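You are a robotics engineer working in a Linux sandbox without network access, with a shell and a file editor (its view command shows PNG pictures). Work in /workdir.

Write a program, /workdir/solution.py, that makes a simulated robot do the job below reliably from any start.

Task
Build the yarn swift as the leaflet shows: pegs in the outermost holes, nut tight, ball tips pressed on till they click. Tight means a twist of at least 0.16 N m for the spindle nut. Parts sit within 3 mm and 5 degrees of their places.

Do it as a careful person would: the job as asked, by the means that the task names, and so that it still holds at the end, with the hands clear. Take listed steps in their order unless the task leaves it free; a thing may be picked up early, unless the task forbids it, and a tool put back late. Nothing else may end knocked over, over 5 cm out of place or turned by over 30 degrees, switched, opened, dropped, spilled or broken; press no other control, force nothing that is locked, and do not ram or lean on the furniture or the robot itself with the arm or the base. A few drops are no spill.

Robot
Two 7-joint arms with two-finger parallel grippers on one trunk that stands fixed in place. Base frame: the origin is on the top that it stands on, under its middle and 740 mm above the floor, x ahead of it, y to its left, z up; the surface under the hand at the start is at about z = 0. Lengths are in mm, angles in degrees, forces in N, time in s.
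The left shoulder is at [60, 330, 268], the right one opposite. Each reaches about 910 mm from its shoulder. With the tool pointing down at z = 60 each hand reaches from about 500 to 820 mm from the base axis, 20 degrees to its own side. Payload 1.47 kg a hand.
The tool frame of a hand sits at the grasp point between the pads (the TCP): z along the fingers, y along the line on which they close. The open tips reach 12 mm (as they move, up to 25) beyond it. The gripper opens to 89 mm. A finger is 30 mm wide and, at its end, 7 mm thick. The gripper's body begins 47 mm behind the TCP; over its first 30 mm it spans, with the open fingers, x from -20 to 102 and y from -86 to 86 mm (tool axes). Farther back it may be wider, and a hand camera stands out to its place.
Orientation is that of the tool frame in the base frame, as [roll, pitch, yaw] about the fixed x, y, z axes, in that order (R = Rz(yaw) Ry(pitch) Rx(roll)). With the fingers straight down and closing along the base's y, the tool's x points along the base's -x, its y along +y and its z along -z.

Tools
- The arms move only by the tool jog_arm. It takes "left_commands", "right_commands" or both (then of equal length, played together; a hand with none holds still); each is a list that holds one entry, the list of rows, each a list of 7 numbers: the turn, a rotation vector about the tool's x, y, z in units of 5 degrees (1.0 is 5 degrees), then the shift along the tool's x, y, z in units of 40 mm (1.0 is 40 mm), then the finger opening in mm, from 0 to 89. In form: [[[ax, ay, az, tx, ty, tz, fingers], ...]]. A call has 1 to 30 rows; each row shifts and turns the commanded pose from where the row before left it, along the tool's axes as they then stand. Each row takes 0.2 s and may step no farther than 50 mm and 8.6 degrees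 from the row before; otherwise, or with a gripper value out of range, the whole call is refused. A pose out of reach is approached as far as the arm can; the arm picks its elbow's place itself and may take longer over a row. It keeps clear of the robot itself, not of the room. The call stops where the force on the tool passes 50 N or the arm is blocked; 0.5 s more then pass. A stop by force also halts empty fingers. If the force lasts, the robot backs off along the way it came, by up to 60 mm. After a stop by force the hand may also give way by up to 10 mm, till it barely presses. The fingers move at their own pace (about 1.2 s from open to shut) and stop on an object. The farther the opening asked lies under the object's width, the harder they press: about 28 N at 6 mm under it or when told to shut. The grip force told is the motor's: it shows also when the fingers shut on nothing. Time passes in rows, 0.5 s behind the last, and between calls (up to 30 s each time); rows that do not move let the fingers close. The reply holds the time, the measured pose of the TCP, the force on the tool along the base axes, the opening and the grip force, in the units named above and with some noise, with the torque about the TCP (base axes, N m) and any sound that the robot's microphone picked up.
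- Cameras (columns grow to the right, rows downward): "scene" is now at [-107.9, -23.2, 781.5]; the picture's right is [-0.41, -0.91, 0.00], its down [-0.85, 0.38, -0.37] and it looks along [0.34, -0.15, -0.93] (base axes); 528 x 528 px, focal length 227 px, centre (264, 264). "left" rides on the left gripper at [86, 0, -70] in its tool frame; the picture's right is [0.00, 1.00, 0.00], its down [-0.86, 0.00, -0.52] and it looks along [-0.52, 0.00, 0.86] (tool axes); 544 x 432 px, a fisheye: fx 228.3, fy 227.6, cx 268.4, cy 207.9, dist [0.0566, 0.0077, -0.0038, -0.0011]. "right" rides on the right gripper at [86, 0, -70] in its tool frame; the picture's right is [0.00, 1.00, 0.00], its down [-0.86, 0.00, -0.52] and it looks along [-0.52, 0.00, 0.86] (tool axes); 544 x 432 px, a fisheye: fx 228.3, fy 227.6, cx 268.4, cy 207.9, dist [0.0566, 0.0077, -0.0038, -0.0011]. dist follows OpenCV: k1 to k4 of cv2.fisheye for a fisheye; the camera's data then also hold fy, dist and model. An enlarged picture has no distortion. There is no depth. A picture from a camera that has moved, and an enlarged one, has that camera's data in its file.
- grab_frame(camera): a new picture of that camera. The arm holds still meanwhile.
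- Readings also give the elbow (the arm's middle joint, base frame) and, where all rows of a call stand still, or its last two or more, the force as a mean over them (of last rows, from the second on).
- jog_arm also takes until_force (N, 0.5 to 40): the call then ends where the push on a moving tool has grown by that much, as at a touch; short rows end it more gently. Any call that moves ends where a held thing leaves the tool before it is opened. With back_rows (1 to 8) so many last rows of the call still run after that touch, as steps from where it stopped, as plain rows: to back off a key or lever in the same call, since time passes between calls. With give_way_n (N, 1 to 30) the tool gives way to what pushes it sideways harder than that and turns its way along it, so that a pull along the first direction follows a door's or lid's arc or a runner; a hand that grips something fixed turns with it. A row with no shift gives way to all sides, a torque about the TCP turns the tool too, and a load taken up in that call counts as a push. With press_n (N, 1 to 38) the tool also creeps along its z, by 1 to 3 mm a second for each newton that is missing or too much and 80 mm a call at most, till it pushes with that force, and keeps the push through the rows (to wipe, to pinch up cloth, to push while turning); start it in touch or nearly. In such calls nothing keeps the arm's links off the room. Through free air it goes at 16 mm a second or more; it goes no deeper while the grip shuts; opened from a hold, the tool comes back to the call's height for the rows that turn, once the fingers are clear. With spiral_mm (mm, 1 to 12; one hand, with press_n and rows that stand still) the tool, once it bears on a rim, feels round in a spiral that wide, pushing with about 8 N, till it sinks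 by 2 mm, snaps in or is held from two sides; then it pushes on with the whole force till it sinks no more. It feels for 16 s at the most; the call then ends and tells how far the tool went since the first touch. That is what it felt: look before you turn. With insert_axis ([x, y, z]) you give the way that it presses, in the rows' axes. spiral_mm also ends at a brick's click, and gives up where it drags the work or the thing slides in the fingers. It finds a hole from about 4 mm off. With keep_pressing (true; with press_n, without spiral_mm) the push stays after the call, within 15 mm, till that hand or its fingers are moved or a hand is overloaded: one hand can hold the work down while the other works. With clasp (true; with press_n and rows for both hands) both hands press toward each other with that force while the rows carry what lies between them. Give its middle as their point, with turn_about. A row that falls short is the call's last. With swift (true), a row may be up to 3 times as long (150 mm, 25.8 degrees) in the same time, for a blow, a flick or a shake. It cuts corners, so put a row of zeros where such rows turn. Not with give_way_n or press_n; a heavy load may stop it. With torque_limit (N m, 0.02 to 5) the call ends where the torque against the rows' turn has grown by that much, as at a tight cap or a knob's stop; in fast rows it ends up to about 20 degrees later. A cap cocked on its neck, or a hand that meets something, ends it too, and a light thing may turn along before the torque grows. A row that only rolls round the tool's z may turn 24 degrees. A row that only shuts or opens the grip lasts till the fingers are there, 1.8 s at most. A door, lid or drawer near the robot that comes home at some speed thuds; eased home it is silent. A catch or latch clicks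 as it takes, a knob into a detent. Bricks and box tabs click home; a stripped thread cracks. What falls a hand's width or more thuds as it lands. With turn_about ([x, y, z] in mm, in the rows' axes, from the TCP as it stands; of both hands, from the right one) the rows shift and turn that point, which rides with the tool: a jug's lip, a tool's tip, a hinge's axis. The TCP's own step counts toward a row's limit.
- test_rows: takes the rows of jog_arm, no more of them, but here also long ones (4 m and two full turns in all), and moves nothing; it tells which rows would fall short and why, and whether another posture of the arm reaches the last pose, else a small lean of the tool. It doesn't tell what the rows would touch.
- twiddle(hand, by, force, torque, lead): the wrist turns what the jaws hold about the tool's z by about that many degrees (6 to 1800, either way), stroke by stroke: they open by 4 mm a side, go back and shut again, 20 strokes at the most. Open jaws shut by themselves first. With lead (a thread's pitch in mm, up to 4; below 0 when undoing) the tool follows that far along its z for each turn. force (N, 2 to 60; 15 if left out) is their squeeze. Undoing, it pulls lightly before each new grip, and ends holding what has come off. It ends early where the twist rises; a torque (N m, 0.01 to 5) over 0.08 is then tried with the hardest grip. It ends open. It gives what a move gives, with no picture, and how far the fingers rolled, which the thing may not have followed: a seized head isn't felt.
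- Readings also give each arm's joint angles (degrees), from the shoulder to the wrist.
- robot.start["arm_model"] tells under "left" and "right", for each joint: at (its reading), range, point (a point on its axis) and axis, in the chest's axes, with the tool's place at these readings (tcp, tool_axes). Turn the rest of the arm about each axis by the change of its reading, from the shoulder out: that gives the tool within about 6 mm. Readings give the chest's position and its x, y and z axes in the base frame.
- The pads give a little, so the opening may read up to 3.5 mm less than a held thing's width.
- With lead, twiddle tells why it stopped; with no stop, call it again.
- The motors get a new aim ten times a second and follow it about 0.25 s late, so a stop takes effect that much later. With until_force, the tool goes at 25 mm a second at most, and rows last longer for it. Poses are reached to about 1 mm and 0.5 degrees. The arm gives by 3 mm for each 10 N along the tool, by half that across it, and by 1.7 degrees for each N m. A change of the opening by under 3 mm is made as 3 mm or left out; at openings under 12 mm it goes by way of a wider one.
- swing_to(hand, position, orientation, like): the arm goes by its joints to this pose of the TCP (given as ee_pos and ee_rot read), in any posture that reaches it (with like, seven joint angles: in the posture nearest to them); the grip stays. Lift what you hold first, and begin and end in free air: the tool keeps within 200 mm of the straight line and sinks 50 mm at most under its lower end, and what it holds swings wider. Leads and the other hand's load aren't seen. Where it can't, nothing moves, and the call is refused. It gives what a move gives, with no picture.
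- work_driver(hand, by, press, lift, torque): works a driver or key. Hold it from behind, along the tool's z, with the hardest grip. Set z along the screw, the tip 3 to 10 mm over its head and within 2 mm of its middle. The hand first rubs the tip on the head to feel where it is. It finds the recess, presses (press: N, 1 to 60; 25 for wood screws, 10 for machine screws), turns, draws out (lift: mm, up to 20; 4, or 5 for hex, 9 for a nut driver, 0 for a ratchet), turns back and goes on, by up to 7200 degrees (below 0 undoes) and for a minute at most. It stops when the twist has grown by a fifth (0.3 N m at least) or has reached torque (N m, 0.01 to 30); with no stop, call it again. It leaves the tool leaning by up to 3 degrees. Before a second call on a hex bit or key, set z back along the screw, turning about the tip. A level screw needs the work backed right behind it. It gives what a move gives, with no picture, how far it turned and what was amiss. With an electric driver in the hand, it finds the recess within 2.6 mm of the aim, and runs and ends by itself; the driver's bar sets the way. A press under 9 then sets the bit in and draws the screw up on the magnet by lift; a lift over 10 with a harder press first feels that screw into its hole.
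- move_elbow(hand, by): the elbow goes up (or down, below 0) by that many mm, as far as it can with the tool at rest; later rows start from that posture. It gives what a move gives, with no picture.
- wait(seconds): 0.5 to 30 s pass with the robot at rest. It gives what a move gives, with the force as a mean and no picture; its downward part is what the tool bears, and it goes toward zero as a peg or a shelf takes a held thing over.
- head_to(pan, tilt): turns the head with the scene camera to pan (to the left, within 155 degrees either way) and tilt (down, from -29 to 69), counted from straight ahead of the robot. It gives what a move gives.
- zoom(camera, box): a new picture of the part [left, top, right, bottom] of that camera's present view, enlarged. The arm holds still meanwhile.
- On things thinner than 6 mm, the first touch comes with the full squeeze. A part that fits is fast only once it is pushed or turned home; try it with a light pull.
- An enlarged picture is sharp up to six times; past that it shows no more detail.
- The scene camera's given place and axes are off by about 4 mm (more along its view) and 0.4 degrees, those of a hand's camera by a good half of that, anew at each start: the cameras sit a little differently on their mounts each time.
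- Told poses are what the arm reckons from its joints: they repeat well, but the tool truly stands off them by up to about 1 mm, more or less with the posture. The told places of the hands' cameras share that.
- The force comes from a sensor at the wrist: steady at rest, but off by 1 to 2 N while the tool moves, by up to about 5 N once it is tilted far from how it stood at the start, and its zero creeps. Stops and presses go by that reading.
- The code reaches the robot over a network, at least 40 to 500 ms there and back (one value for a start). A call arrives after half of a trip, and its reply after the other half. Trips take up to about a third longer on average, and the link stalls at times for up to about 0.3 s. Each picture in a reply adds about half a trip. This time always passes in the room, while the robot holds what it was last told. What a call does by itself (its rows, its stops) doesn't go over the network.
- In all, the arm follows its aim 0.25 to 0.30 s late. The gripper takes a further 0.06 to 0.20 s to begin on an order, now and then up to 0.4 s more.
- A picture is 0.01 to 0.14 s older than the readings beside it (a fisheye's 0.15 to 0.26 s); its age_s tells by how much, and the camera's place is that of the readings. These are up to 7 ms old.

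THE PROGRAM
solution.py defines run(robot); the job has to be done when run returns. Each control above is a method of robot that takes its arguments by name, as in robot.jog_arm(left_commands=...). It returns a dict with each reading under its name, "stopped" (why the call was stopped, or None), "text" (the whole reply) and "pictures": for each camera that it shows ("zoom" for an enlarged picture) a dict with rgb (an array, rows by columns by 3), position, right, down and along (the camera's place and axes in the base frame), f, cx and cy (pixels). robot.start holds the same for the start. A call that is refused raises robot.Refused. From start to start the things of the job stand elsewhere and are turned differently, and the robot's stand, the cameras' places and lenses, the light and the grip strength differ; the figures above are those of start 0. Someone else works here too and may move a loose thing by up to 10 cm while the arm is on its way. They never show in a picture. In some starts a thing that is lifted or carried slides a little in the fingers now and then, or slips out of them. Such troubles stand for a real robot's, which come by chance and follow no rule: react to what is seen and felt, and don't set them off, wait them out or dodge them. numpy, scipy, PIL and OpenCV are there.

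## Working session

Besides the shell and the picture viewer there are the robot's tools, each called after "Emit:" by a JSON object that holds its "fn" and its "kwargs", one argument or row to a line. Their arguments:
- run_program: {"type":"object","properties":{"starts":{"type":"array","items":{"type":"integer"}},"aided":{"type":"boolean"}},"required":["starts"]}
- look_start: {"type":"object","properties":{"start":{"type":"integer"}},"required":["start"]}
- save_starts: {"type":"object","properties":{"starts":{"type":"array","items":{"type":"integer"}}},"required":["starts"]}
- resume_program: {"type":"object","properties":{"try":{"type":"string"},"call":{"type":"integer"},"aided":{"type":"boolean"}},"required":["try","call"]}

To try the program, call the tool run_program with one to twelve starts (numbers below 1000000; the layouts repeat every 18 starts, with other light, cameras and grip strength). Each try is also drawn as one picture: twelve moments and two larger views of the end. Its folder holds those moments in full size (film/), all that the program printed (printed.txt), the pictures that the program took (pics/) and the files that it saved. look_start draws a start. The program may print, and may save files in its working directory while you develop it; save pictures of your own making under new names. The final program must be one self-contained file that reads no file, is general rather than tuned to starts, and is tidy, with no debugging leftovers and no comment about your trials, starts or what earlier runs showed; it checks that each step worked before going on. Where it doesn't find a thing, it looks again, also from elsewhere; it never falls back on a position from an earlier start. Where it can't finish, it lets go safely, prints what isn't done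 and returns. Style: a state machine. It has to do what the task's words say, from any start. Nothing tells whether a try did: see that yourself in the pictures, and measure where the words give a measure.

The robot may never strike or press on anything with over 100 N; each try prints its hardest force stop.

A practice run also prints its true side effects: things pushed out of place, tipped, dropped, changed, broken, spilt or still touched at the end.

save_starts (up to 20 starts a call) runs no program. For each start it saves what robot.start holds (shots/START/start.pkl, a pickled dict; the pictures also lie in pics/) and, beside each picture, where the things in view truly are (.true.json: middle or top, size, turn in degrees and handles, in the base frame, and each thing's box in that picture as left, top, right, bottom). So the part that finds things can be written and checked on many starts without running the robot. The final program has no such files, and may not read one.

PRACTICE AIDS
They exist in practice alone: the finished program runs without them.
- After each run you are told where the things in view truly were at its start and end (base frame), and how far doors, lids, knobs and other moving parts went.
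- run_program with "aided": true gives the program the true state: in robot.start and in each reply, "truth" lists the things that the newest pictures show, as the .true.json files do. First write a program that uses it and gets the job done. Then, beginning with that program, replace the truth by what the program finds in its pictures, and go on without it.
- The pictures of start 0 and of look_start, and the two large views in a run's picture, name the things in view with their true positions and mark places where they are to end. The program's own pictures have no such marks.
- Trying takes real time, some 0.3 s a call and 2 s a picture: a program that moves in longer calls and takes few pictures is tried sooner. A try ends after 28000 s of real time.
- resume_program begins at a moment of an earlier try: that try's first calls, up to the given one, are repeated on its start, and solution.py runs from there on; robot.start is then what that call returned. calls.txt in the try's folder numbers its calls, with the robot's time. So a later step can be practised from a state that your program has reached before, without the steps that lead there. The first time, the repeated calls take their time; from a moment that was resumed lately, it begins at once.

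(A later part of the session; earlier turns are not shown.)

```bash
cd /workdir && sed -n 331,800p src/60_job.py
```

```text
    def set_down(self):
        seat = self.seat_pose()
        self.hand.move(raised(seat, 24))
        self.touch_down(raised(seat, 10), 4, 5)
        self.touch_down(seat)
        self.let_go()
        return self.next_plan if self.aside else self.calibrate

    def thread_on(self):
        """Slides a part down the spindle."""
        hand, seat = self.hand, self.seat_pose()
        rim = raised(seat, SPINDLE_TOP - self.target[2, 3])
        if self.part.name in ('foot', 'upper arm'):
            rim = raised(rim, -self.part.kind.top / 2)
        self.enter(rim, 6)
        for _ in range(4):
            if hand.pose[2, 3] > seat[2, 3] + 8:
                self.touch_down(raised(seat, 9), 2.5, 6)
            over = self.touch_down(seat, 1.2, 4)
            if over is None or over < (2.5 if self.part.kind.length else 7):
                return self.check
        raise Trouble(f'the {self.part.name} did not go down to its place')

    def start_nut(self):
        self.enter(raised(self.seat_pose(), SPINDLE_TOP - self.target[2, 3]), 6)
        self.touch_down(raised(self.hand.aim, -6), .6, 3)
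        self.hand.load, self.part.pose = None, self.target
        return self.screw_down

    def screw_down(self):
        hand = self.hand
        for _ in range(6):
            stopped = hand.call('twiddle', hand=hand.name, by=1800, force=15, torque=.07, lead=NUT_PITCH)['stopped']
            hand.aim, hand.opening = hand.pose, hand.width
            if stopped and hand.pose[2, 3] < self.move.put[2, 3] + 3:
                return self.tighten
        raise Trouble('the nut does not run down')

    def tighten(self):
        """Turns the nut by small steps till the wrist feels the twist. Bearing down keeps the base from turning."""
        hand = self.hand
        hand.move(downward(place_of(self.move.put), yaw_of(hand.pose)), 2)
        self.close_on_part()
        hand.move(raised(hand.aim, -2.7), 1)
        rest = hand.reading('ft_torque')[2]
        for _ in range(20):
            hand.jog([hand.aim @ upright((0, 0, 0), turn) for turn in (1.5, 3)])
            if hand.reading('ft_torque')[2] - rest > NUT_TWIST:
                hand.move(raised(hand.aim, 2.7), 1.5)
                self.home = True
                return self.check
        raise Trouble('the nut does not get tight')

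    def push_in(self):
        """Pushes a peg into its hole or a ball onto its stud, till it stays there without the fingers."""
        hand, seat = self.hand, self.seat_pose()
        meets, tight, stays, enough, forces, firm = PUSH_FITS[self.part.name]
        along, across = SIDESTEPS[self.catches % len(SIDESTEPS)]
        self.offered, hand.clicked = True, False
        push = self.start_push(shifted(seat, along * np.cross(UP, seat[:3, 1]) + across * seat[:3, 1]), meets, tight)
        for force in forces:
            push.press(force, enough)
            if push.height > stays:
                push.rock(1.2)
        push.press(forces[-1] if push.height > stays else firm, enough)
        push.ease_off()
        self.home = hand.clicked
        if self.home:
            return self.check
        with suppress(Trouble):
            self.measure_load(carried=True)
        if hand.pose[2, 3] - self.seat_pose()[2, 3] > stays:
            self.catches += 1
            raise Trouble(f'the {self.part.name} has caught on an edge')
        return self.press_home

    def press_home(self):
        """Presses a peg or a ball the rest of its way with the shut fingertips."""
        hand, part = self.hand, self.part
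        self.let_go()
        hand.set_fingers(0)
        turns, leans = lattice((0, 30, -30), (6, 0, -6)).T
        tips = downward(place_of(part.pose) + UP * part.kind.top, yaw_of(hand.pose) + turns, leans)
        seats = tips @ frame(-UP * SHUT_TIP)
        stops = stops_for(self.room, part.name, seats, part.pose)
        scores = ease(self.room, hand, stops, self.room.obstacles(hand, without=self.built + [part]), 0)[0]
        push = self.start_push(seats[np.argmax(scores - abs(turns) / 9 - abs(leans))], 10, 6)
        for force in (18, 26, 34):
            push.press(force, -6)
            seated = part.name == 'peg' and push.force >= force and push.height < 2.5
            if hand.clicked or seated or push.force < force:
                break
            push.rock(1.5)
        push.ease_off()
        hand.move(raised(hand.aim, 30), 10)
        self.home = hand.clicked or seated
        if not self.home:
            raise Trouble(f'the {part.name} does not go home')
        return self.check

    def calibrate(self):
        """Measures the base from several sides, which also corrects the place of the hand's camera."""
        hand, base = self.hand, self.part
        hand.set_fingers(70)
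        azimuth = heading_of(place_of(base.pose) - hand.chain.shoulder)
        tip, pictures = place_of(base.pose) + UP * SPINDLE_TOP, []
        for turn, back, height in ((-110, 0, 55), (0, 0, 55), (110, 0, 55), (70, 70, 45)):
            self.send(hand, downward(tip + UP * height - flat(azimuth + turn) * back, azimuth + turn))
            pictures.append(hand.look(tip - UP * 50, 50))
        hand.mount, pose = fit_mount(pictures, base.kind.solids, base.pose)
        base.pose = upright(place_of(pose) * [1, 1, 0], yaw_of(pose))
        return self.tick_off

    def check(self):
        """Looks whether the part sits in its place, if need be from a second side."""
        hand, part = self.hand, self.part
        kind, loose = part.kind, not self.home and part.name in (*PUSH_FITS, 'nut')
        self.let_go()
        solids, height = (PEG_END, PEG_TOP - 5) if part.name == 'peg' else (kind.solids, kind.top)
        for turn in (0, -math.copysign(35, hand.joints[6])):
            if turn:
                hand.move(hand.aim @ upright((0, 0, 0), turn))
            picture = hand.look(place_of(part.pose) + UP * height, 60 if kind.length else 40)
            found = fit([picture], solids, raised(part.pose, 5 * loose),
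                        (3, 3, 5 * loose, 0, 0, 3 * bool(kind.length)), (10, 10, 0))
            if found.support > (SEEN if part.name in PUSH_FITS else FAINT):
                break
        else:
            self.offered = False
            raise Trouble(f'the {part.name} is not in its place')
        if loose:
            return self.find_nut if part.name == 'nut' else self.press_home
        if part.name == 'nut':
            self.shift_swift(place_of(found.pose - part.pose))
        part.pose = found.pose if part.name in ('peg', 'nut') else frame(place_of(part.pose), found.pose[:3, :3])
        return self.tick_off

    def find_nut(self):
        """Brings the open fingers round a nut that sits loose on the spindle."""
        hand, nut = self.hand, self.part
        found = fit([hand.look(place_of(nut.pose) + UP * nut.kind.top, 40)], nut.kind.solids,
                    raised(nut.pose, 6), (.5, .5, 5, 0, 0, 0), (1, 1, 8))
        if found.support < FAINT:
            raise Trouble('the nut is not seen on the spindle')
        self.send(hand, raised(self.move.put, 50))
        hand.move(raised(self.move.put, max(found.pose[2, 3] - nut.pose[2, 3], 0)), 4, until_force=8)
        return self.screw_down

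    def tick_off(self):
        self.part.fitted, self.offered = True, False
        self.troubles = self.choices = self.catches = 0
        self.built.append(self.part)
        return self.measure_cross if self.part.name == 'nut' else self.choose

    def measure_cross(self):
        """Measures how the cross is turned."""
        hand, upper = self.worker, self.built[UPPER_ARM]
        if not hand.load:
            hand.set_fingers(70)
        azimuth = heading_of(place_of(upper.pose) - hand.chain.shoulder)
        heading = azimuth + wrap(yaw_of(upper.pose) - azimuth, 180)
        self.send(hand, downward(place_of(upper.pose) + UP * (170 if hand.load else 130), heading))
        picture = hand.look(place_of(upper.pose) + flat(heading) * 70, 200)
        solids = upper.kind.solids[:-1]
        found = fit([picture], solids, best_turn(picture, solids, upper.pose, 44), (1, 1, 0, 0, 0, 2), (0, 0, 0))
        self.turn_cross(wrap(yaw_of(found.pose) - yaw_of(upper.pose)))
        return self.bring if hand.load else self.square_cross

    def square_cross(self):
        """If the cross has turned away from the plan, leads it back with the fingers astride one of its arms."""
        hand, upper = self.worker, self.built[UPPER_ARM]
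        hub, turn = place_of(upper.pose), wrap(yaw_of(self.site) - yaw_of(upper.pose), 90)
        if abs(turn) < 3:
            return self.choose
        opening = upper.kind.width + FINGER_PLAY
        starts = upright(hub, yaw_of(upper.pose) + np.array(QUARTERS)) @ downward((100, 0, 4 + tip_reach(opening)), 180)
        ends = upright(hub, turn) @ frame(-hub) @ starts
        obstacles = self.room.obstacles(hand, without=self.built[:NUT])
        best = ease(self.room, hand, [starts, ends, raised(starts, HOVER)], obstacles, opening)[0].argmax()
        self.send(hand, raised(starts[best], HOVER))
        hand.set_fingers(opening)
        hand.move(starts[best], 6, until_force=5)
        hand.set_fingers(upper.kind.width + 2)
        hand.move(ends[best], 2)
        hand.set_fingers(opening)
        self.rise()
        self.turn_cross(turn)
        return self.choose

    def recover(self):
        """Gets the hand into free air. It tries again with what it still holds, or looks for the part."""
        hand, part = self.hand, self.part
        if not hand.holding and hand.opening < 20:
            hand.load = None
            hand.set_fingers(max(hand.width, self.move.width) + FINGER_PLAY if part else 60)
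        self.rise()
        if hand.holding:
            self.offered = False
            if self.troubles % 2 == 0 and part.name != 'peg':
                self.move, self.target, self.aside = self.move._replace(put=self.move.pick), part.pose, True
            return self.measure_cross if part.name in PUSH_FITS and not self.aside else self.bring
        hand.load = None
        if self.offered:
            part.pose = self.move.put @ inv(self.move.hold)
            return self.check
        self.part = None
        if part and not part.fitted:
            if part in self.room.racked():
                self.room.named('rack')[0].lose()
            part.lose()
        if self.worker and self.room.missing():
            return self.search
        return self.measure_cross if len(self.built) > NUT else self.choose if self.built else self.survey

    def give_up(self):
        """Sets down what the hand holds, and tells what is left."""
        hand = self.hand
        print('Not done:', ', '.join(step.name for step in STEPS[len(self.built):]) or 'clearing the hands')
        with suppress(Trouble):
            self.rise()
            if hand.holding:
                self.send(hand, raised(self.move.pick, HOVER))
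                self.touch_down(self.move.pick, 3, 5)
        with suppress(Trouble):
            hand.load = None
            hand.set_fingers(hand.width + FINGER_PLAY)
            self.rise()
            self.park(hand)

    def finish(self):
        for hand in self.hands:
            self.park(hand)
        print('The yarn swift is built.')

    def run(self, state):
        while state:
            try:
                state = state()
            except Trouble as trouble:
                print(trouble)
                self.troubles += 1
                state = self.recover if self.troubles < TROUBLES else self.give_up


def run(robot):
    job = Job(robot)
    job.run(job.survey)
```

```bash
cd /workdir && cat tmp/f3.py tmp/f4.py; cat dev/ed.py dev/build.py dev/trailer.py dev/lg.sh; cat tmp/jams.py; cat tmp/e.py
```

```text
exec(open('/workdir/dev/lib.py').read())
import re
M={}
for r in glob.glob('runs/03[367]_*'):
    t=open(r+'/log.txt').read(); m=re.search(r'  mount \[(.*?)\] \[(.*?)\]',t)
    if m:
        h=re.search(r'STATE calibrate.*\n\s+\d+ \S+ \S+ (\w)',t).group(1)
        M[int(r.split('start')[1])]=(h,nudge(np.r_[np.array(m.group(1).split(),float),np.array(m.group(2).split(),float)/10]))
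def P(o,mount=np.eye(4)):
    name,tag,w,pose,eye,told,f,c,rgb=o
    return Picture(dict(right=told[:3,0],down=told[:3,1],along=told[:3,2],position=told[:3,3],f=f,cx=c[0]+.5,cy=c[1]+.5,rgb=rgb),mount)
D={int(os.path.basename(f)[:-4]):pickle.load(open(f,'rb')) for f in glob.glob('tmp/fing/*.pkl')}
if __name__=='__main__' and len(sys.argv)>1:
  ims=[]
  for s in (58,64,20):
    for o in D[s]:
        if o[0][0]==M[s][0] and o[1]=='lean':
            p=P(o,M[s][1]); im=np.clip(p.rgb[...,::-1]*1.8,0,255).astype(np.uint8).copy(); w=o[2]; t=tip_reach(w)
            for sg in(1,-1):
                pts=np.array([(15,w/2+7,t-14),(15,w/2+7,t),(15,w/2,t),(-15,w/2,t),(-15,w/2,t-30)])*[1,sg,1]
                cv2.polylines(im,[(p.project(carry(o[3],pts))*16).astype(np.int32)],False,(0,255,0),1,cv2.LINE_AA,4)
            ims.append(im); print(s,w,im.shape)
  sheet(ims[1::2]+ims[0::2],3,544)
exec(open('/workdir/tmp/f3.py').read())
class Fingers(namedtuple('Fingers','opening d')):
    def lines(self):
        a,b,c,e,f=self.d
        return [((-13,a,0),(13,a,0)),((-15,b,-3),(-15,b,-30)),((15,2.5,c),(15,6.5,c)),((15,e,-1),(15,e,-9)),((15,f,-13),(15,f,-25))]
    def edges(self,eye):
        o=np.array([0,self.opening/2,tip_reach(self.opening)])
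        return [stretch((o+a)*[1,s,1],(o+b)*[1,s,1],norm(np.subtract(a,b))/12.01) for s in(1,-1) for a,b in self.lines()]
    def holds(self,p): return np.zeros(p.shape[:-1],bool)
d=np.array([0,0,0,7,9.])
for it in range(3):
    R=[]
    for s in D:
        for o in D[s]:
            if o[0][0]!=M[s][0]: continue
            p=P(o,M[s][1]); t=Trace(p,[Fingers(o[2],d)],o[3]); t.snap(p.slopes(1.5),1.8)
            if len(t.points)!=120: continue
            m=t.misses(o[3]); J=[]
            for k in range(5):
                t2=Trace(p,[Fingers(o[2],d+np.eye(5)[k]*.1)],o[3]); J.append(dot(t2.pixels-t.pixels,t.normals)/t.scale/.1)
            J=np.sum(J,0); R.append([o[2],*np.median((-m/J).reshape(2,5,12),2).mean(0)])
    R=np.array(R)
    for sel in (R[:,0]<60,R[:,0]>60): print(np.median(R[sel],0),R[sel].std(0))
    d=d+np.median(R[R[:,0]<60,1:],0); print(d)
E=[]
for s in sorted(D):
    for o in D[s]:
        p=P(o); f=fit([p],[Fingers(o[2],d)],o[3],(5,5,5,0,0,0),(6,6,10),frame(axes=o[4][:3,:3]))
        est=place_of(inv(p.told)@o[3]@inv(f.pose)@p.told)
        ref=''
        if o[0][0]==M[s][0]:
            q=carry(inv(o[4]),(0,0,20)); ref=q-carry(inv(M[s][1]),q); E.append([o[2],*(est-ref)])
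        print(s,o[0],o[1],o[2],'%.2f'%f.support,est,ref)
E=np.array(E)
for sel in (E[:,0]<60,E[:,0]>60): print(E[sel].mean(0),E[sel].std(0))
def sub(path, old, new):
    s=open(path).read(); assert s.count(old)==1,(path,old[:60],s.count(old)); open(path,'w').write(s.replace(old,new))
def between(path,a,b,new):
    s=open(path).read(); i=s.index(a); j=s.index(b,i); open(path,'w').write(s[:i]+new+s[j:])
H,P,V,A,R,L,J=[f'/workdir/src/{n}.py' for n in '00_head 10_parts 20_vision 30_arms 40_room 50_plan 60_job'.split()]
import sys,glob,re,base64,zlib
# build.py final | dev [rundir call [experiment.py]]
src=''.join(open(f).read() for f in sorted(glob.glob('/workdir/src/*.py')))
if sys.argv[1]!='final':
    states=re.findall(r'    def (\w+)\(self\):',src[src.index('# -- states'):])
    states=[s for s in states if s not in('seat_pose','let_go')]
    res=None
    if len(sys.argv)>2:
        c=int(sys.argv[3]); res=(c,base64.b64encode(zlib.compress(open(glob.glob(f'/workdir/runs/{sys.argv[2]}*/state_{c:04d}.pkl')[0],'rb').read())).decode())
    src+=f'\n_STATES={states}\n_RESUME={res!r}\n'+open('/workdir/dev/trailer.py').read()
    if len(sys.argv)>4: src+=open(sys.argv[4]).read()
compile(src,'solution.py','exec'); open('/workdir/solution.py','w').write(src)


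# ======== development wrapper
import builtins, pickle, io, base64, zlib, time, traceback, os
np.set_printoptions(precision=1, suppress=True, linewidth=200)
_log = open('log.txt', 'w')
def log(*a): builtins.print(*a, file=_log, flush=True)
def print(*a): log('PRINT', *a); builtins.print(*a)
_G = globals(); _N = {'calls': 0, 'fits': 0, 'sheet': []}
class _Proxy:
    def __init__(s, r): s._r = r; s.start = r.start; s.Refused = r.Refused
    def __getattr__(s, name):
        def f(**k):
            _N['calls'] += 1
            h = k.get('hand') or k.get('camera') or ('left' if 'left_commands' in k else 'right')
            try: o = getattr(s._r, name)(**k)
            except s.Refused as e: log(' ', _N['calls'], name, 'REFUSED', e); raise
            if name in ('zoom', 'grab_frame'): return o
            ex = {a: b for a, b in k.items() if 'commands' not in a and a not in ('hand', 'position', 'orientation', 'like')}
            g = lambda w: np.array(o[h + '_' + w])
            txt = [l for l in o['text'].split('\n') if l.strip() and not l.startswith(('left_', 'right_', 'chest', 'head pan', 'time_s', 'right joints', 'left joints'))]
            log(' ', _N['calls'], '%.0fs' % o['time_s'], name[:5], h[0], len(k[h + '_commands'][0]) if name == 'jog_arm' else '', ex or '', g('ee_pos'), g('ee_rot'), 'F', g('contact_force'), 'T', (g('ft_torque') * 100).round().astype(int), 'w', g('width'), g('finger_force'), *[t[:22] if 'changed by as much' in t else t for t in txt])
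            return o
        return f
class _P(pickle.Pickler):
    def persistent_id(s, o):
        if isinstance(o, _Proxy): return 'robot'
        if isinstance(o, type) and _G.get(o.__name__) is o: return o.__name__
class _U(pickle.Unpickler):
    def persistent_load(s, i): return s.robot if i == 'robot' else _G[i]
def _draw(p, solids, pose, text):
    im = p.rgb.astype(np.uint8)[..., ::-1].copy()
    for u in Trace(p, solids, pose).pixels: cv2.circle(im, tuple(int(v * 16) for v in u), 24, (0, 255, 0), -1, cv2.LINE_AA, 4)
    cv2.putText(im, text, (4, 28), 0, .9, (0, 255, 255), 2); return im
_fit = fit
def fit(pictures, solids, guess, spread, search, *k):
    r = _fit(pictures, solids, guess, spread, search, *k); _N['fits'] += 1
    who = traceback.extract_stack()[-2].name
    if who.startswith('<'): who = traceback.extract_stack()[-3].name
    log('  fit', _N['fits'], who, 'sup %.2f' % r.support, 'n', len(r.traces[0].points), 'at', place_of(r.pose), 'd', place_of(inv(guess) @ r.pose), turn_between(guess, r.pose))
    cv2.imwrite('fit_%03d.jpg' % _N['fits'], _draw(pictures[0], solids, r.pose, '%d %s %.2f' % (_N['fits'], who, r.support)))
    _FITS.append((_N['fits'], _N['calls'], [(p.told, p.pose, p.gripper) for p in pictures], guess, r.pose, spread, search, [(type(x).__name__, tuple(x)) for x in solids])); pickle.dump(_FITS, open('fits.pkl', 'wb'))
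    return r
_FITS = []
_shows = shows
def shows(*a):
    r = _shows(*a); log('  shows %.2f' % r); return r
_fit_mount = fit_mount
def fit_mount(*a):
    m, p = _fit_mount(*a); log('  mount', place_of(m), (turn_between(np.eye(4), m) * 10), 'body', place_of(p), yaw_of(p)); return m, p
_follow = Push.follow
def _f(s, poses):
    _follow(s, poses); log('     push F %.1f h %.1f' % (s.force, s.height), np.array(s.drift), 'rock' if traceback.extract_stack()[-2].name == 'rock' else '')
Push.follow = _f
def _wrap(name):
    f = getattr(Job, name)
    def g(self):
        if not _N.get('depth'):
            b = io.BytesIO(); _P(b).dump((self, name)); open('state_%04d.pkl' % _N['calls'], 'wb').write(b.getvalue())
        log('STATE', name, 'call', _N['calls'], 'built', len(self.built), self.part.name if self.part else '')
        try: return f(self)
        except Trouble as t: log('TROUBLE', t); raise
    g.__name__ = name; setattr(Job, name, g)
import inspect, re
for _n in _STATES: _wrap(_n)
_run = run
def run(robot):
    r = _Proxy(robot)
    try:
        if _RESUME:
            u = _U(io.BytesIO(zlib.decompress(base64.b64decode(_RESUME[1])))); u.robot = r; job, name = u.load(); _N['calls'] = _RESUME[0]
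            if 'experiment' in _G: return experiment(job, name)
            if hasattr(job, 'run'): return job.run(getattr(job, name))
            state = getattr(job, name)
            while state: state = state()
        else: _run(r)
    except Exception:
        log(traceback.format_exc()); builtins.print(traceback.format_exc()[-400:])
#!/bin/bash
# lg.sh run [from-pattern]
sed 's/  */ /g; s/\[ /[/g; s/ \]/]/g; s/until_force/uf/; s/jog_a/j/' /workdir/runs/$1/log.txt | grep -v "^ File\|^ ~\|^ state\|^ try\|^ else\|^ raise\|^Traceback\|^ while" | cut -c1-${2:-220}
import re,glob,sys
def sq(m): return re.sub(r", 'insert_axis.*?}",'}',re.sub(r'\s+',' ',m).replace('[ ','[').replace(' ]',']').replace('until_force','uf').replace('jog_a','j'))[:150]
for r in sorted(glob.glob('runs/'+sys.argv[1]+'_start*')):
    if r.endswith('60'): continue
    L=open(r+'/log.txt').read().split('\n')
    for i,l in enumerate(L):
        if l.startswith(('STATE thread_on','STATE start_nut')):
            blk=[]
            for m in L[i+1:]:
                if m.startswith('STATE'): break
                blk.append(m)
            if any('spiral' in m or 'TROUBLE' in m for m in blk) or sum('stopped' in m for m in blk)>1:
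                print(r[5:],l[6:])
                for m in L[i-2:i]: print('    ',sq(m))
                k=[j for j,m in enumerate(blk) if 'until_force' in m][0]
                for m in blk[k-1:k+3]: print('    ',sq(m))
                print('    ',len(blk)-k,[m for m in blk if 'TROUBLE' in m], [sq(m) for m in L[i+len(blk):i+len(blk)+7] if ' check sup' in m])

def _run(robot):
    job = Job(robot); L, R = job.hands; room = job.room
    room.parts = []; room.table_sides = (-460., 940.)
    job.park(L); job.park(R); log(R.joints)
    rng = np.random.default_rng(1); out = []
    def probe(h, goal):
        n = 30; poses = [between(h.aim, goal, (k + 1) / n) for k in range(n)]
        rows = [[*(turn_between(a, b) / 5), *(place_of(inv(a) @ b) / 40), h.opening] for a, b in zip([h.aim, *poses], poses)]
        o = robot._r.test_rows(**{h.name + '_commands': [np.array(rows).tolist()]})
        out.append((h.name, poses, o['text'], L.joints, R.joints, h.width)); pickle.dump(out, open('probe.pkl', 'wb'))
        log(place_of(goal), o['text'][:400].replace('\n', ' | '))
    room.travel(L, downward((260, -60, 220), 60, 0)); L.set_fingers(44)
    for k in range(70):
        lean = rng.choice([0, 20, 30, 45]); hd = rng.uniform(0, 110)
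        if k % 3 == 2 and lean: lean, hd = -lean, hd - 180
        probe(L, downward((rng.uniform(0, 110), rng.uniform(-300, -230), rng.uniform(20, 110)), hd, lean))
    for k in range(30):
        lean = rng.choice([0, 20, 30, 45]); hd = rng.uniform(-60, 60)
        probe(L, downward((rng.uniform(-40, 20), rng.uniform(-140, -40), rng.uniform(20, 110)), hd, lean))
    job.parked.clear(); job.park(L)
    room.travel(R, downward((200, -110, 160), 60, 20)); R.set_fingers(44)
    for k in range(40):
        lean = rng.choice([20, 30, 45]); hd = rng.uniform(40, 130)
        probe(R, downward((rng.uniform(20, 110), rng.uniform(-280, -230), rng.uniform(20, 90)), hd, lean))
```

```bash
cd /workdir && cat tmp/mock.py tmp/dry.py tmp/near.py dev/lib.py; ls
```

```text
# kinematic stand-in for the robot, to shake out slips of the pen; injects random troubles
exec(open('dev/lib.py').read())
import traceback,random
class Mock:
    class Refused(Exception): pass
    def __init__(s,st,p): s.start=pickle.load(open(f'shots/{st}/start.pkl','rb')); s.r={k:v for k,v in s.start.items() if k!='pictures'}; s.p=p; s.n=0
    def set(s,n,P,q=None):
        h=s.H[n]; s.r[n+'_ee_pos']=place_of(P); s.r[n+'_ee_rot']=Rot.from_matrix(P[:3,:3]).as_euler('xyz',degrees=True)
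        if q is None:
            q,ok=h.chain.inverse(P); q=q[0]
            if not ok[0]: print('   out of reach',n,place_of(P).round(),q.round(),traceback.extract_stack()[-6].name,traceback.extract_stack()[-5].name)
        s.r[n+'_joint angles']=q
    def out(s,stopped=None,**k): s.n+=1; return dict(s.r,stopped=stopped,text='',**k)
    def swing_to(s,hand,position,orientation,like): s.set(hand,frame(position,Rot.from_euler('xyz',orientation,degrees=True).as_matrix()),np.array(like)); return s.out()
    def jog_arm(s,left_commands=None,right_commands=None,**o):
        n='left' if left_commands else 'right'; rows=np.array((left_commands or right_commands)[0]); assert 1<=len(rows)<=30
        P=s.H[n].aim
        for r in rows:
            assert norm(r[3:6])*40<=50 and norm(r[:3])*5<=8.6,r
            P=P@nudge([*(r[3:6]*40),*(r[:3]*5)])
        s.set(n,P); w=rows[-1,6]; j=s.job; who=[f.name for f in traceback.extract_stack()]
        if w>0: s.r[n+'_width'],s.r[n+'_finger_force']=w,0
        elif 'close_on_part' in who: s.r[n+'_width'],s.r[n+'_finger_force']=j.move.width-1,26
        elif s.r[n+'_finger_force']<1 or s.H[n].load and random.random()<s.p/10: s.r[n+'_width'],s.r[n+'_finger_force']=0,20
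        if 'tighten' in who: s.r[n+'_ft_torque']=[0,0,s.r[n+'_ft_torque'][2]+.05]
        return s.out()
    def twiddle(s,hand,**k): s.set(hand,s.job.move.put); s.r[hand+'_width'],s.r[hand+'_finger_force']=38,0; return s.out('tight')
    def zoom(s,camera,box):
        T=s.H[camera].pose@s.H[camera].eye
        return s.out(pictures={'zoom':dict(rgb=np.zeros((8,8,3)),position=place_of(T),right=T[:3,0],down=T[:3,1],along=T[:3,2],f=900,cx=272,cy=272)})
def mock(st,p=0,seed=0):
    global fit_rest,fit,shows,fit_mount,best_turn,sight,table_sides
    random.seed(seed); truth=fake_room(st); m=Mock(st,p); job=Job.__new__(Job)
    table_sides=lambda pics:truth.table_sides
    job.__init__(m); m.H={h.name:h for h in job.hands}; m.job=job
    fit=lambda pics,sol,g,*a:Fit(g,.9 if random.random()>p else .1,[]); fit_mount=lambda a,b,g:(np.eye(4),g); best_turn=lambda a,b,g,c:g@upright((0,0,0),random.uniform(-20,5))
    def fit_rest(pic,part):
        if part.fallen or getattr(part,'tossed',0)==len(part.misses): return Fit(part.pose,.9,[])
        part.tossed=len(part.misses); t=random.choice(RESTS[part.name]); print('   tossed',part.name,t)
        return Fit(part.ground@upright((0,0,0),random.uniform(0,360)*(not part.kind.length))@resting(part.name,t),.9,[])
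    def shows(pic,sol,pose): return .9 if not (isinstance(sol[0],Notch) or sol is SPINDLE) or job.part.name in('base','lower arm') else .1
    def sight(pic,kind): return [Sighting(1.3,q.pose) for q in truth.parts if q.kind.patch==kind!='peg']+[Sighting(1.3,upright((random.uniform(100,450),random.uniform(-500,400),0),random.uniform(0,360)))]*(kind=='peg')
    f=Push.__dict__.get('_f',Push.follow); Push._f=f
    def follow(s,poses):
        f(s,poses); s.force=max(0,(12-s.lead[2])*.9); s.height=max(s.lead[2]*1.0,0); s.drift=[0,0]
        if job.part.name=='ball' and s.force>12: s.hand.clicked=True
    Push.follow=follow
    job.run(job.survey); print(st,seed,'built',len(job.built),'calls',m.n,flush=True)
if __name__=='__main__':
    for a in sys.argv[2:]: mock(int(a),float(sys.argv[1]),int(a))
# dry.py <-|step|stepF> <seeds> [layouts]: planning only; the part of that step is displaced (F: and falls over)
exec(open('dev/lib.py').read())
import builtins
def swing(s,goal,joints):
    s.readings[s.name+'_joint angles']=joints; s.readings[s.name+'_ee_pos']=place_of(goal); s.readings[s.name+'_ee_rot']=Rot.from_matrix(goal[:3,:3]).as_euler('xyz',degrees=True); s.aim=goal
Hand.swing=swing
def setw(h,w): h.readings[h.name+'_width']=w; h.opening=w
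def dry(st,seed,move=None,fall=False,keep=None):
    rng=np.random.default_rng([seed,st,move or 0])
    room=fake_room(st); job=Job.__new__(Job); Job.__init__(job,room.hands[0].robot); job.hands=room.hands; job.room=room; job.hand=room.hands[0]
    notes=[]; t=time.time(); moved=move is None
    job.plan_site(); tmax=0; worst=99
    while len(job.built)<16:
        t1=time.time()
        try:
            job.choices=0
            job.choose(); tmax=max(tmax,time.time()-t1); h=job.move.hand; p=job.part; worst=min(worst,job.move.score)
            job.send(h,raised(job.move.pick,HOVER)); setw(h,job.move.width+14)
            if not moved and len(job.built)==move:
                moved=True
                for k in range(500):
                    if fall:
                        c=(place_of(p.pose)+(place_of(job.target)-place_of(p.pose))*max(rng.uniform(-.5,1),0))*[1,1,0]
                        P=upright(c+flat(rng.uniform(0,360))*rng.uniform(0,80),yaw_of(p.pose)+rng.choice([90,-90])+rng.uniform(-30,30) if p.kind.length else rng.uniform(0,360))@resting(p.name,rng.choice([r for r in RESTS[p.name] if r]))
                    else: P=upright(place_of(p.pose)+flat(rng.uniform(0,360))*rng.uniform(40,100),yaw_of(p.pose)+rng.uniform(-15,15))
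                    b=placed(P,part_balls(p.name))
                    if gaps(MAST+room.columns()+room.shapes(q for q in room.parts if q is not p),b)>(3 if fall else 12) and b[:,0].min()>0 and b[:,1].min()>room.table_sides[0]+30 and b[:,1].max()<room.table_sides[1]-30:
                        p.lose(); p.pose=P; notes.append(f'moved {p.name} to {place_of(P)[:2].round()} tilt {tilt_of(P):.0f}'); break
                if p.name=='base': job.plan_site()
                continue
            h.load,h.load_pose=p,inv(job.move.hold); setw(h,job.move.width)
            job.send(h,raised(job.move.put,rise_over(p.name,job.target)))
            h.load=None; p.pose=job.move.put@inv(job.move.hold)
            if job.aside and p.name in RESTS: p.pose=p.ground@resting(p.name,min(RESTS[p.name],key=lambda r:abs(r-tilt_of(p.pose))))
            top=job.target[2,3]+p.kind.top; G=raised(job.move.put,max(top,SPINDLE_TOP)+50-job.move.put[2,3]); swing(h,G,h.chain.inverse(G)[0][0])
            if job.aside:
                notes.append(f'relay {p.name}{len(job.built)} {h.name[0]} {place_of(p.pose)[:2].round()} {tilt_of(p.pose):.0f}')
                if not job.built: job.plan_site()
            else:
                p.pose=job.target; p.fitted=True; job.built.append(p)
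                if fall and moved and all(q.fitted for q in room.parts if q.misses): break
            if len(notes)>12: raise Trouble('loop')
        except Trouble as e:
            notes.append(f'FAIL {len(job.built)} {e}')
            if keep is not None: keep.append(topview(room,text=f'{st} {seed} {e}'[:40]))
            break
    print(st,seed,job.worker.name[0],'%.0fs max %.1f worst %.0f'%(time.time()-t,tmax,worst),*notes,sep=' | ',flush=True)
    return job
if __name__=='__main__':
    a=sys.argv[1]; mv=None if a=='-' else int(a.rstrip('F')); keep=[]
    for st in (map(int,sys.argv[3:]) if len(sys.argv)>3 else range(18)):
        for seed in range(int(sys.argv[2])): dry(st,seed,mv,a.endswith('F'),keep)
    if keep: sheet(keep[:12],3,620,f'/workdir/tmp/fail_{a}.png')
# a small part lies close by another thing: can it be planned?
exec(open('dev/lib.py').read())
import re
rng=np.random.default_rng(1)
keep=[]
for b in map(int,sys.argv[1:]):
  ok=n=0
  for d in sorted(glob.glob('runs/036_*')):
    m=re.search(rf'STATE choose call (\d+) built {b} ',open(d+'/log.txt').read())
    if not m: continue
    fn=f'{d}/state_{int(m.group(1)):04d}.pkl'
    for k in range(3):
        job=state(d[5:],int(m.group(1))); room=job.room; job.send=lambda *a:None
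        for h in job.hands:
            h.load=None
            if h.name not in job.parked:
                def swing(s,goal,joints):
                    s.readings[s.name+'_joint angles']=joints; s.readings[s.name+'_ee_pos']=place_of(goal); s.readings[s.name+'_ee_rot']=Rot.from_matrix(goal[:3,:3]).as_euler('xyz',degrees=True); s.aim=goal
                Hand.swing=swing
        name=STEPS[b].name; spare=[p for p in room.named(name) if not p.fitted]; p=spare[0]
        room.parts=[q for q in room.parts if q not in spare[1:]]
        others=room.shapes(q for q in room.parts if q is not p and q.name!='leaflet')
        for t in range(5000):
            c=(place_of(p.pose)+(place_of(job.site)-place_of(p.pose))*rng.uniform(0,1))*[1,1,0]+flat(rng.uniform(0,360))*rng.uniform(0,80)
            B=np.array([[*c[:2],3,p.kind.width/2]])
            if 0<gaps(others,B)<6 and gaps(MAST+room.columns()+room.shapes(room.named('leaflet')),B)>20: break
        else: continue
        p.lose(); p.pose=upright(c); job.choices=0; n+=1
        try: job.choose(); ok+=1
        except Trouble as e: keep.append(topview(room,text=f'{d[-2:]} {name} {c[:2].round()}'))
  print(b,name,ok,'of',n,flush=True)
if keep: sheet(keep[:15],3,620)
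import glob, json, sys, time, pickle, os
for _f in sorted(glob.glob('/workdir/src/*.py')): exec(compile(open(_f).read(), _f, 'exec'))
np.set_printoptions(precision=2, suppress=True, linewidth=160)
def load(f):
    c=json.load(open(f[:-4]+'.json'))
    for k in ('position','right','down','along','dist'):
        if k in c: c[k]=np.array(c[k],float)
    c['rgb']=cv2.imread(f)[...,::-1].copy(); return c
def pic(run,i,mount=np.eye(4)): return Picture(load(glob.glob(f'/workdir/runs/{run}*/pics/{i:03d}_*.png')[0]),mount)
def draw(p,solids,pose,text=''):
    im=p.rgb.astype(np.uint8)[...,::-1].copy(); t=Trace(p,solids,pose)
    for u in t.pixels: cv2.circle(im,tuple(int(v*16) for v in u),22,(0,255,0),-1,cv2.LINE_AA,4)
    cv2.putText(im,text,(4,22),0,.7,(0,255,255),2); return im
def sheet(ims,cols,size,out='/workdir/tmp/a.png'):
    ims=[cv2.resize(i,(size,size*i.shape[0]//i.shape[1]),interpolation=cv2.INTER_AREA) for i in ims]
    ims+=[0*ims[0]]*(-len(ims)%cols)
    cv2.imwrite(out,np.vstack([np.hstack(ims[i:i+cols]) for i in range(0,len(ims),cols)]))
class FakeRobot:
    class Refused(Exception): pass
    def __init__(s,st): s.start=pickle.load(open(f'/workdir/shots/{st}/start.pkl','rb'))
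def fake_room(st):
    r=FakeRobot(st); rd={k:v for k,v in r.start.items() if k!='pictures'}
    hands=[Hand(r,n,rd) for n in('left','right')]; room=Room(hands,pickle.load(open('/workdir/tmp/sides.pkl','rb'))[st]); room.parts=[]
    L=pickle.load(open('/workdir/tmp/layouts.pkl','rb'))[st]
    for k,v in L.items():
        v=sorted(v,key=lambda p:p[1,3]); names={'foot':['base','foot'],'arm':['lower arm','upper arm']}.get(k,[k]*4)
        room.parts+=[Part(n,p) for n,p in zip(names,v)]
    room.parts+=[Part('peg',L['rack'][0]@frame((x,0,22))) for x in RACK_PLACES]
    return room
def topview(room,extra=(),text=''):
    im=np.full((300,620,3),255,np.uint8); y0=room.table_sides[1]+60
    def px(p): return (int((y0-p[1])*.4),int((650-p[0])*.4))
    def box(o,c):
        h=np.array(o.half,float)
        if h[0]==0 and abs(o.pose[2,2])<.5: cv2.line(im,px(carry(o.pose,-h)),px(carry(o.pose,h)),(0,160,0),5)
        elif h[0]==0: cv2.circle(im,px(place_of(o.pose)),int(o.radius*.4),c,1)
        else: cv2.polylines(im,[cv2.convexHull(np.array([px(carry(o.pose,h*[a,b,d])) for a in(-1,1) for b in(-1,1) for d in(-1,1)]))],True,c,1)
    for o in room.walls()+MAST+room.columns(): box(o,(0,0,0))
    for p in room.parts:
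        for o in obstacles_of(p.name,p.pose): box(o,(0,0,200) if p.name=='ball' else (150,80,0))
    for n,p in extra:
        for o in obstacles_of(n,p): box(o,(0,160,0))
    cv2.putText(im,text,(4,18),0,.55,(0,0,0),1); return im
def state(run,call):
    G=globals()
    class U(pickle.Unpickler):
        def persistent_load(s,i): return None if i=='robot' else G[i]
    return U(open(glob.glob(f'/workdir/runs/{run}*/state_{call:04d}.pkl')[0],'rb')).load()[0]
def logged(run,n):
    """picture, solids, guess, result of a logged fit"""
    d=glob.glob(f'/workdir/runs/{run}*')[0]
    rec=[r for r in pickle.load(open(d+'/fits.pkl','rb')) if r[0]==n][0]; told,pose,gr=rec[2][0]
    best=None
    for f in glob.glob(d+'/pics/*zoom.json'):
        c=json.load(open(f)); e=norm(np.array(c['position'])-place_of(told))+norm(np.array(c['along'])-told[:3,2])*50
        if e<.5:
            P=Picture(load(f[:-5]+'.png'),inv(told)@pose,gr); k=(abs(P.project(carry(rec[4],[0,0,np.mean([s[1][0] if s[0]=='Drum' else 10 for s in rec[7]])]))-272).max())
            if best is None or k<best[0]: best=(k,P)
    return best[1],[globals()[a](*b) for a,b in rec[7]],rec[3],rec[4]
from scipy.spatial import cKDTree
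def dims(factory,views,free=None):
    """views: (picture, pose, free axes 'xyz')"""
    d=np.array(factory.__defaults__,float); d0=d.copy(); poses=[v[1] for v in views]
    for it in range(7):
        T=[]
        for k,(P,_,ax) in enumerate(views):
            r=fit([P],factory(*d),poses[k],[5*('x' in ax),5*('y' in ax),5*('z' in ax),0,0,0],(3*('x' in ax),3*('y' in ax),0) if it==0 else (0,0,0)); poses[k]=r.pose
            t=Trace(P,factory(*d),r.pose); t.snap(P.slopes(1.3),1.4 if it<3 else .6); T.append(t)
        def res(v):
            out=[]
            for k,(P,_,ax) in enumerate(views):
                t=T[k]; X=poses[k]@frame(v[len(d)+3*k:][:3]*[a in ax for a in 'xyz']); eye=carry(inv(X),place_of(P.pose))
                pts,tg=(np.vstack(a) for a in zip(*(e for s in factory(*v[:len(d)]) for e in s.edges(eye))))
                _,j=cKDTree(pts).query(t.points); pts,tg=pts[j],tg[j]
                u=P.project(carry(X,pts)); n=unit((P.project(carry(X,pts+.1*tg))-u)[:,::-1]*[1,-1]); n*=np.sign(np.sum(n*t.normals,1))[:,None]
                out.append(t.weights*np.sum((u-t.edges)*n,1)/t.scale)
            return np.concatenate(out)
        v=np.r_[d,np.zeros(3*len(views))]; r=res(v); J=np.clip(np.stack([(res(v+1e-3*e)-r)/1e-3 for e in np.eye(len(v))],1),-4,4); w=1/(1+(r/.3)**2)
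        v=v-np.linalg.solve(J.T@(w[:,None]*J)+.3*np.eye(len(v)),J.T@(w*r)); d=v[:len(d)]
        poses=[X@frame(v[len(d)+3*k:][:3]) for k,X in enumerate(poses)]
    print(factory.__name__,dict(zip(factory.__code__.co_varnames,d.round(2).tolist())))
    ims=[]
    for (P,G,ax),X in zip(views,poses):
        r=fit([P],factory(*d),X,[5,5,5,0,0,0],(0,0,0)); print('  ',place_of(X),place_of(inv(G)@X),'free',place_of(inv(X)@r.pose),'%.2f'%r.support); ims.append(draw(P,factory(*d),X))
    return ims
def gather(runs,want):
    """(run, fit number, who, picture, solids, result) of logged fits for which want(who, solids, rec) holds"""
    out=[]
    for d in runs:
        recs=pickle.load(open(d+'/fits.pkl','rb')); pics=[(f,json.load(open(f))) for f in sorted(glob.glob(d+'/pics/*zoom.json'))]
        who={int(l.split()[1]):l.split()[2] for l in open(d+'/log.txt') if l.startswith('  fit ')}
        for r in recs:
            S=[globals()[a](*b) for a,b in r[7]]
            if not want(who[r[0]],S,r): continue
            told,pose,gr=r[2][0]; best=None
            for f,c in pics:
                if norm(np.array(c['position'])-place_of(told))+norm(np.array(c['along'])-told[:3,2])*50<.05:
                    P=Picture(load(f[:-5]+'.png'),inv(told)@pose,gr); best=P
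            if best: out.append((d[-2:],r[0],who[r[0]],best,S,r[4]))
    return out
dev
pics
runs
shots
solution.py
src
start0
tmp
```

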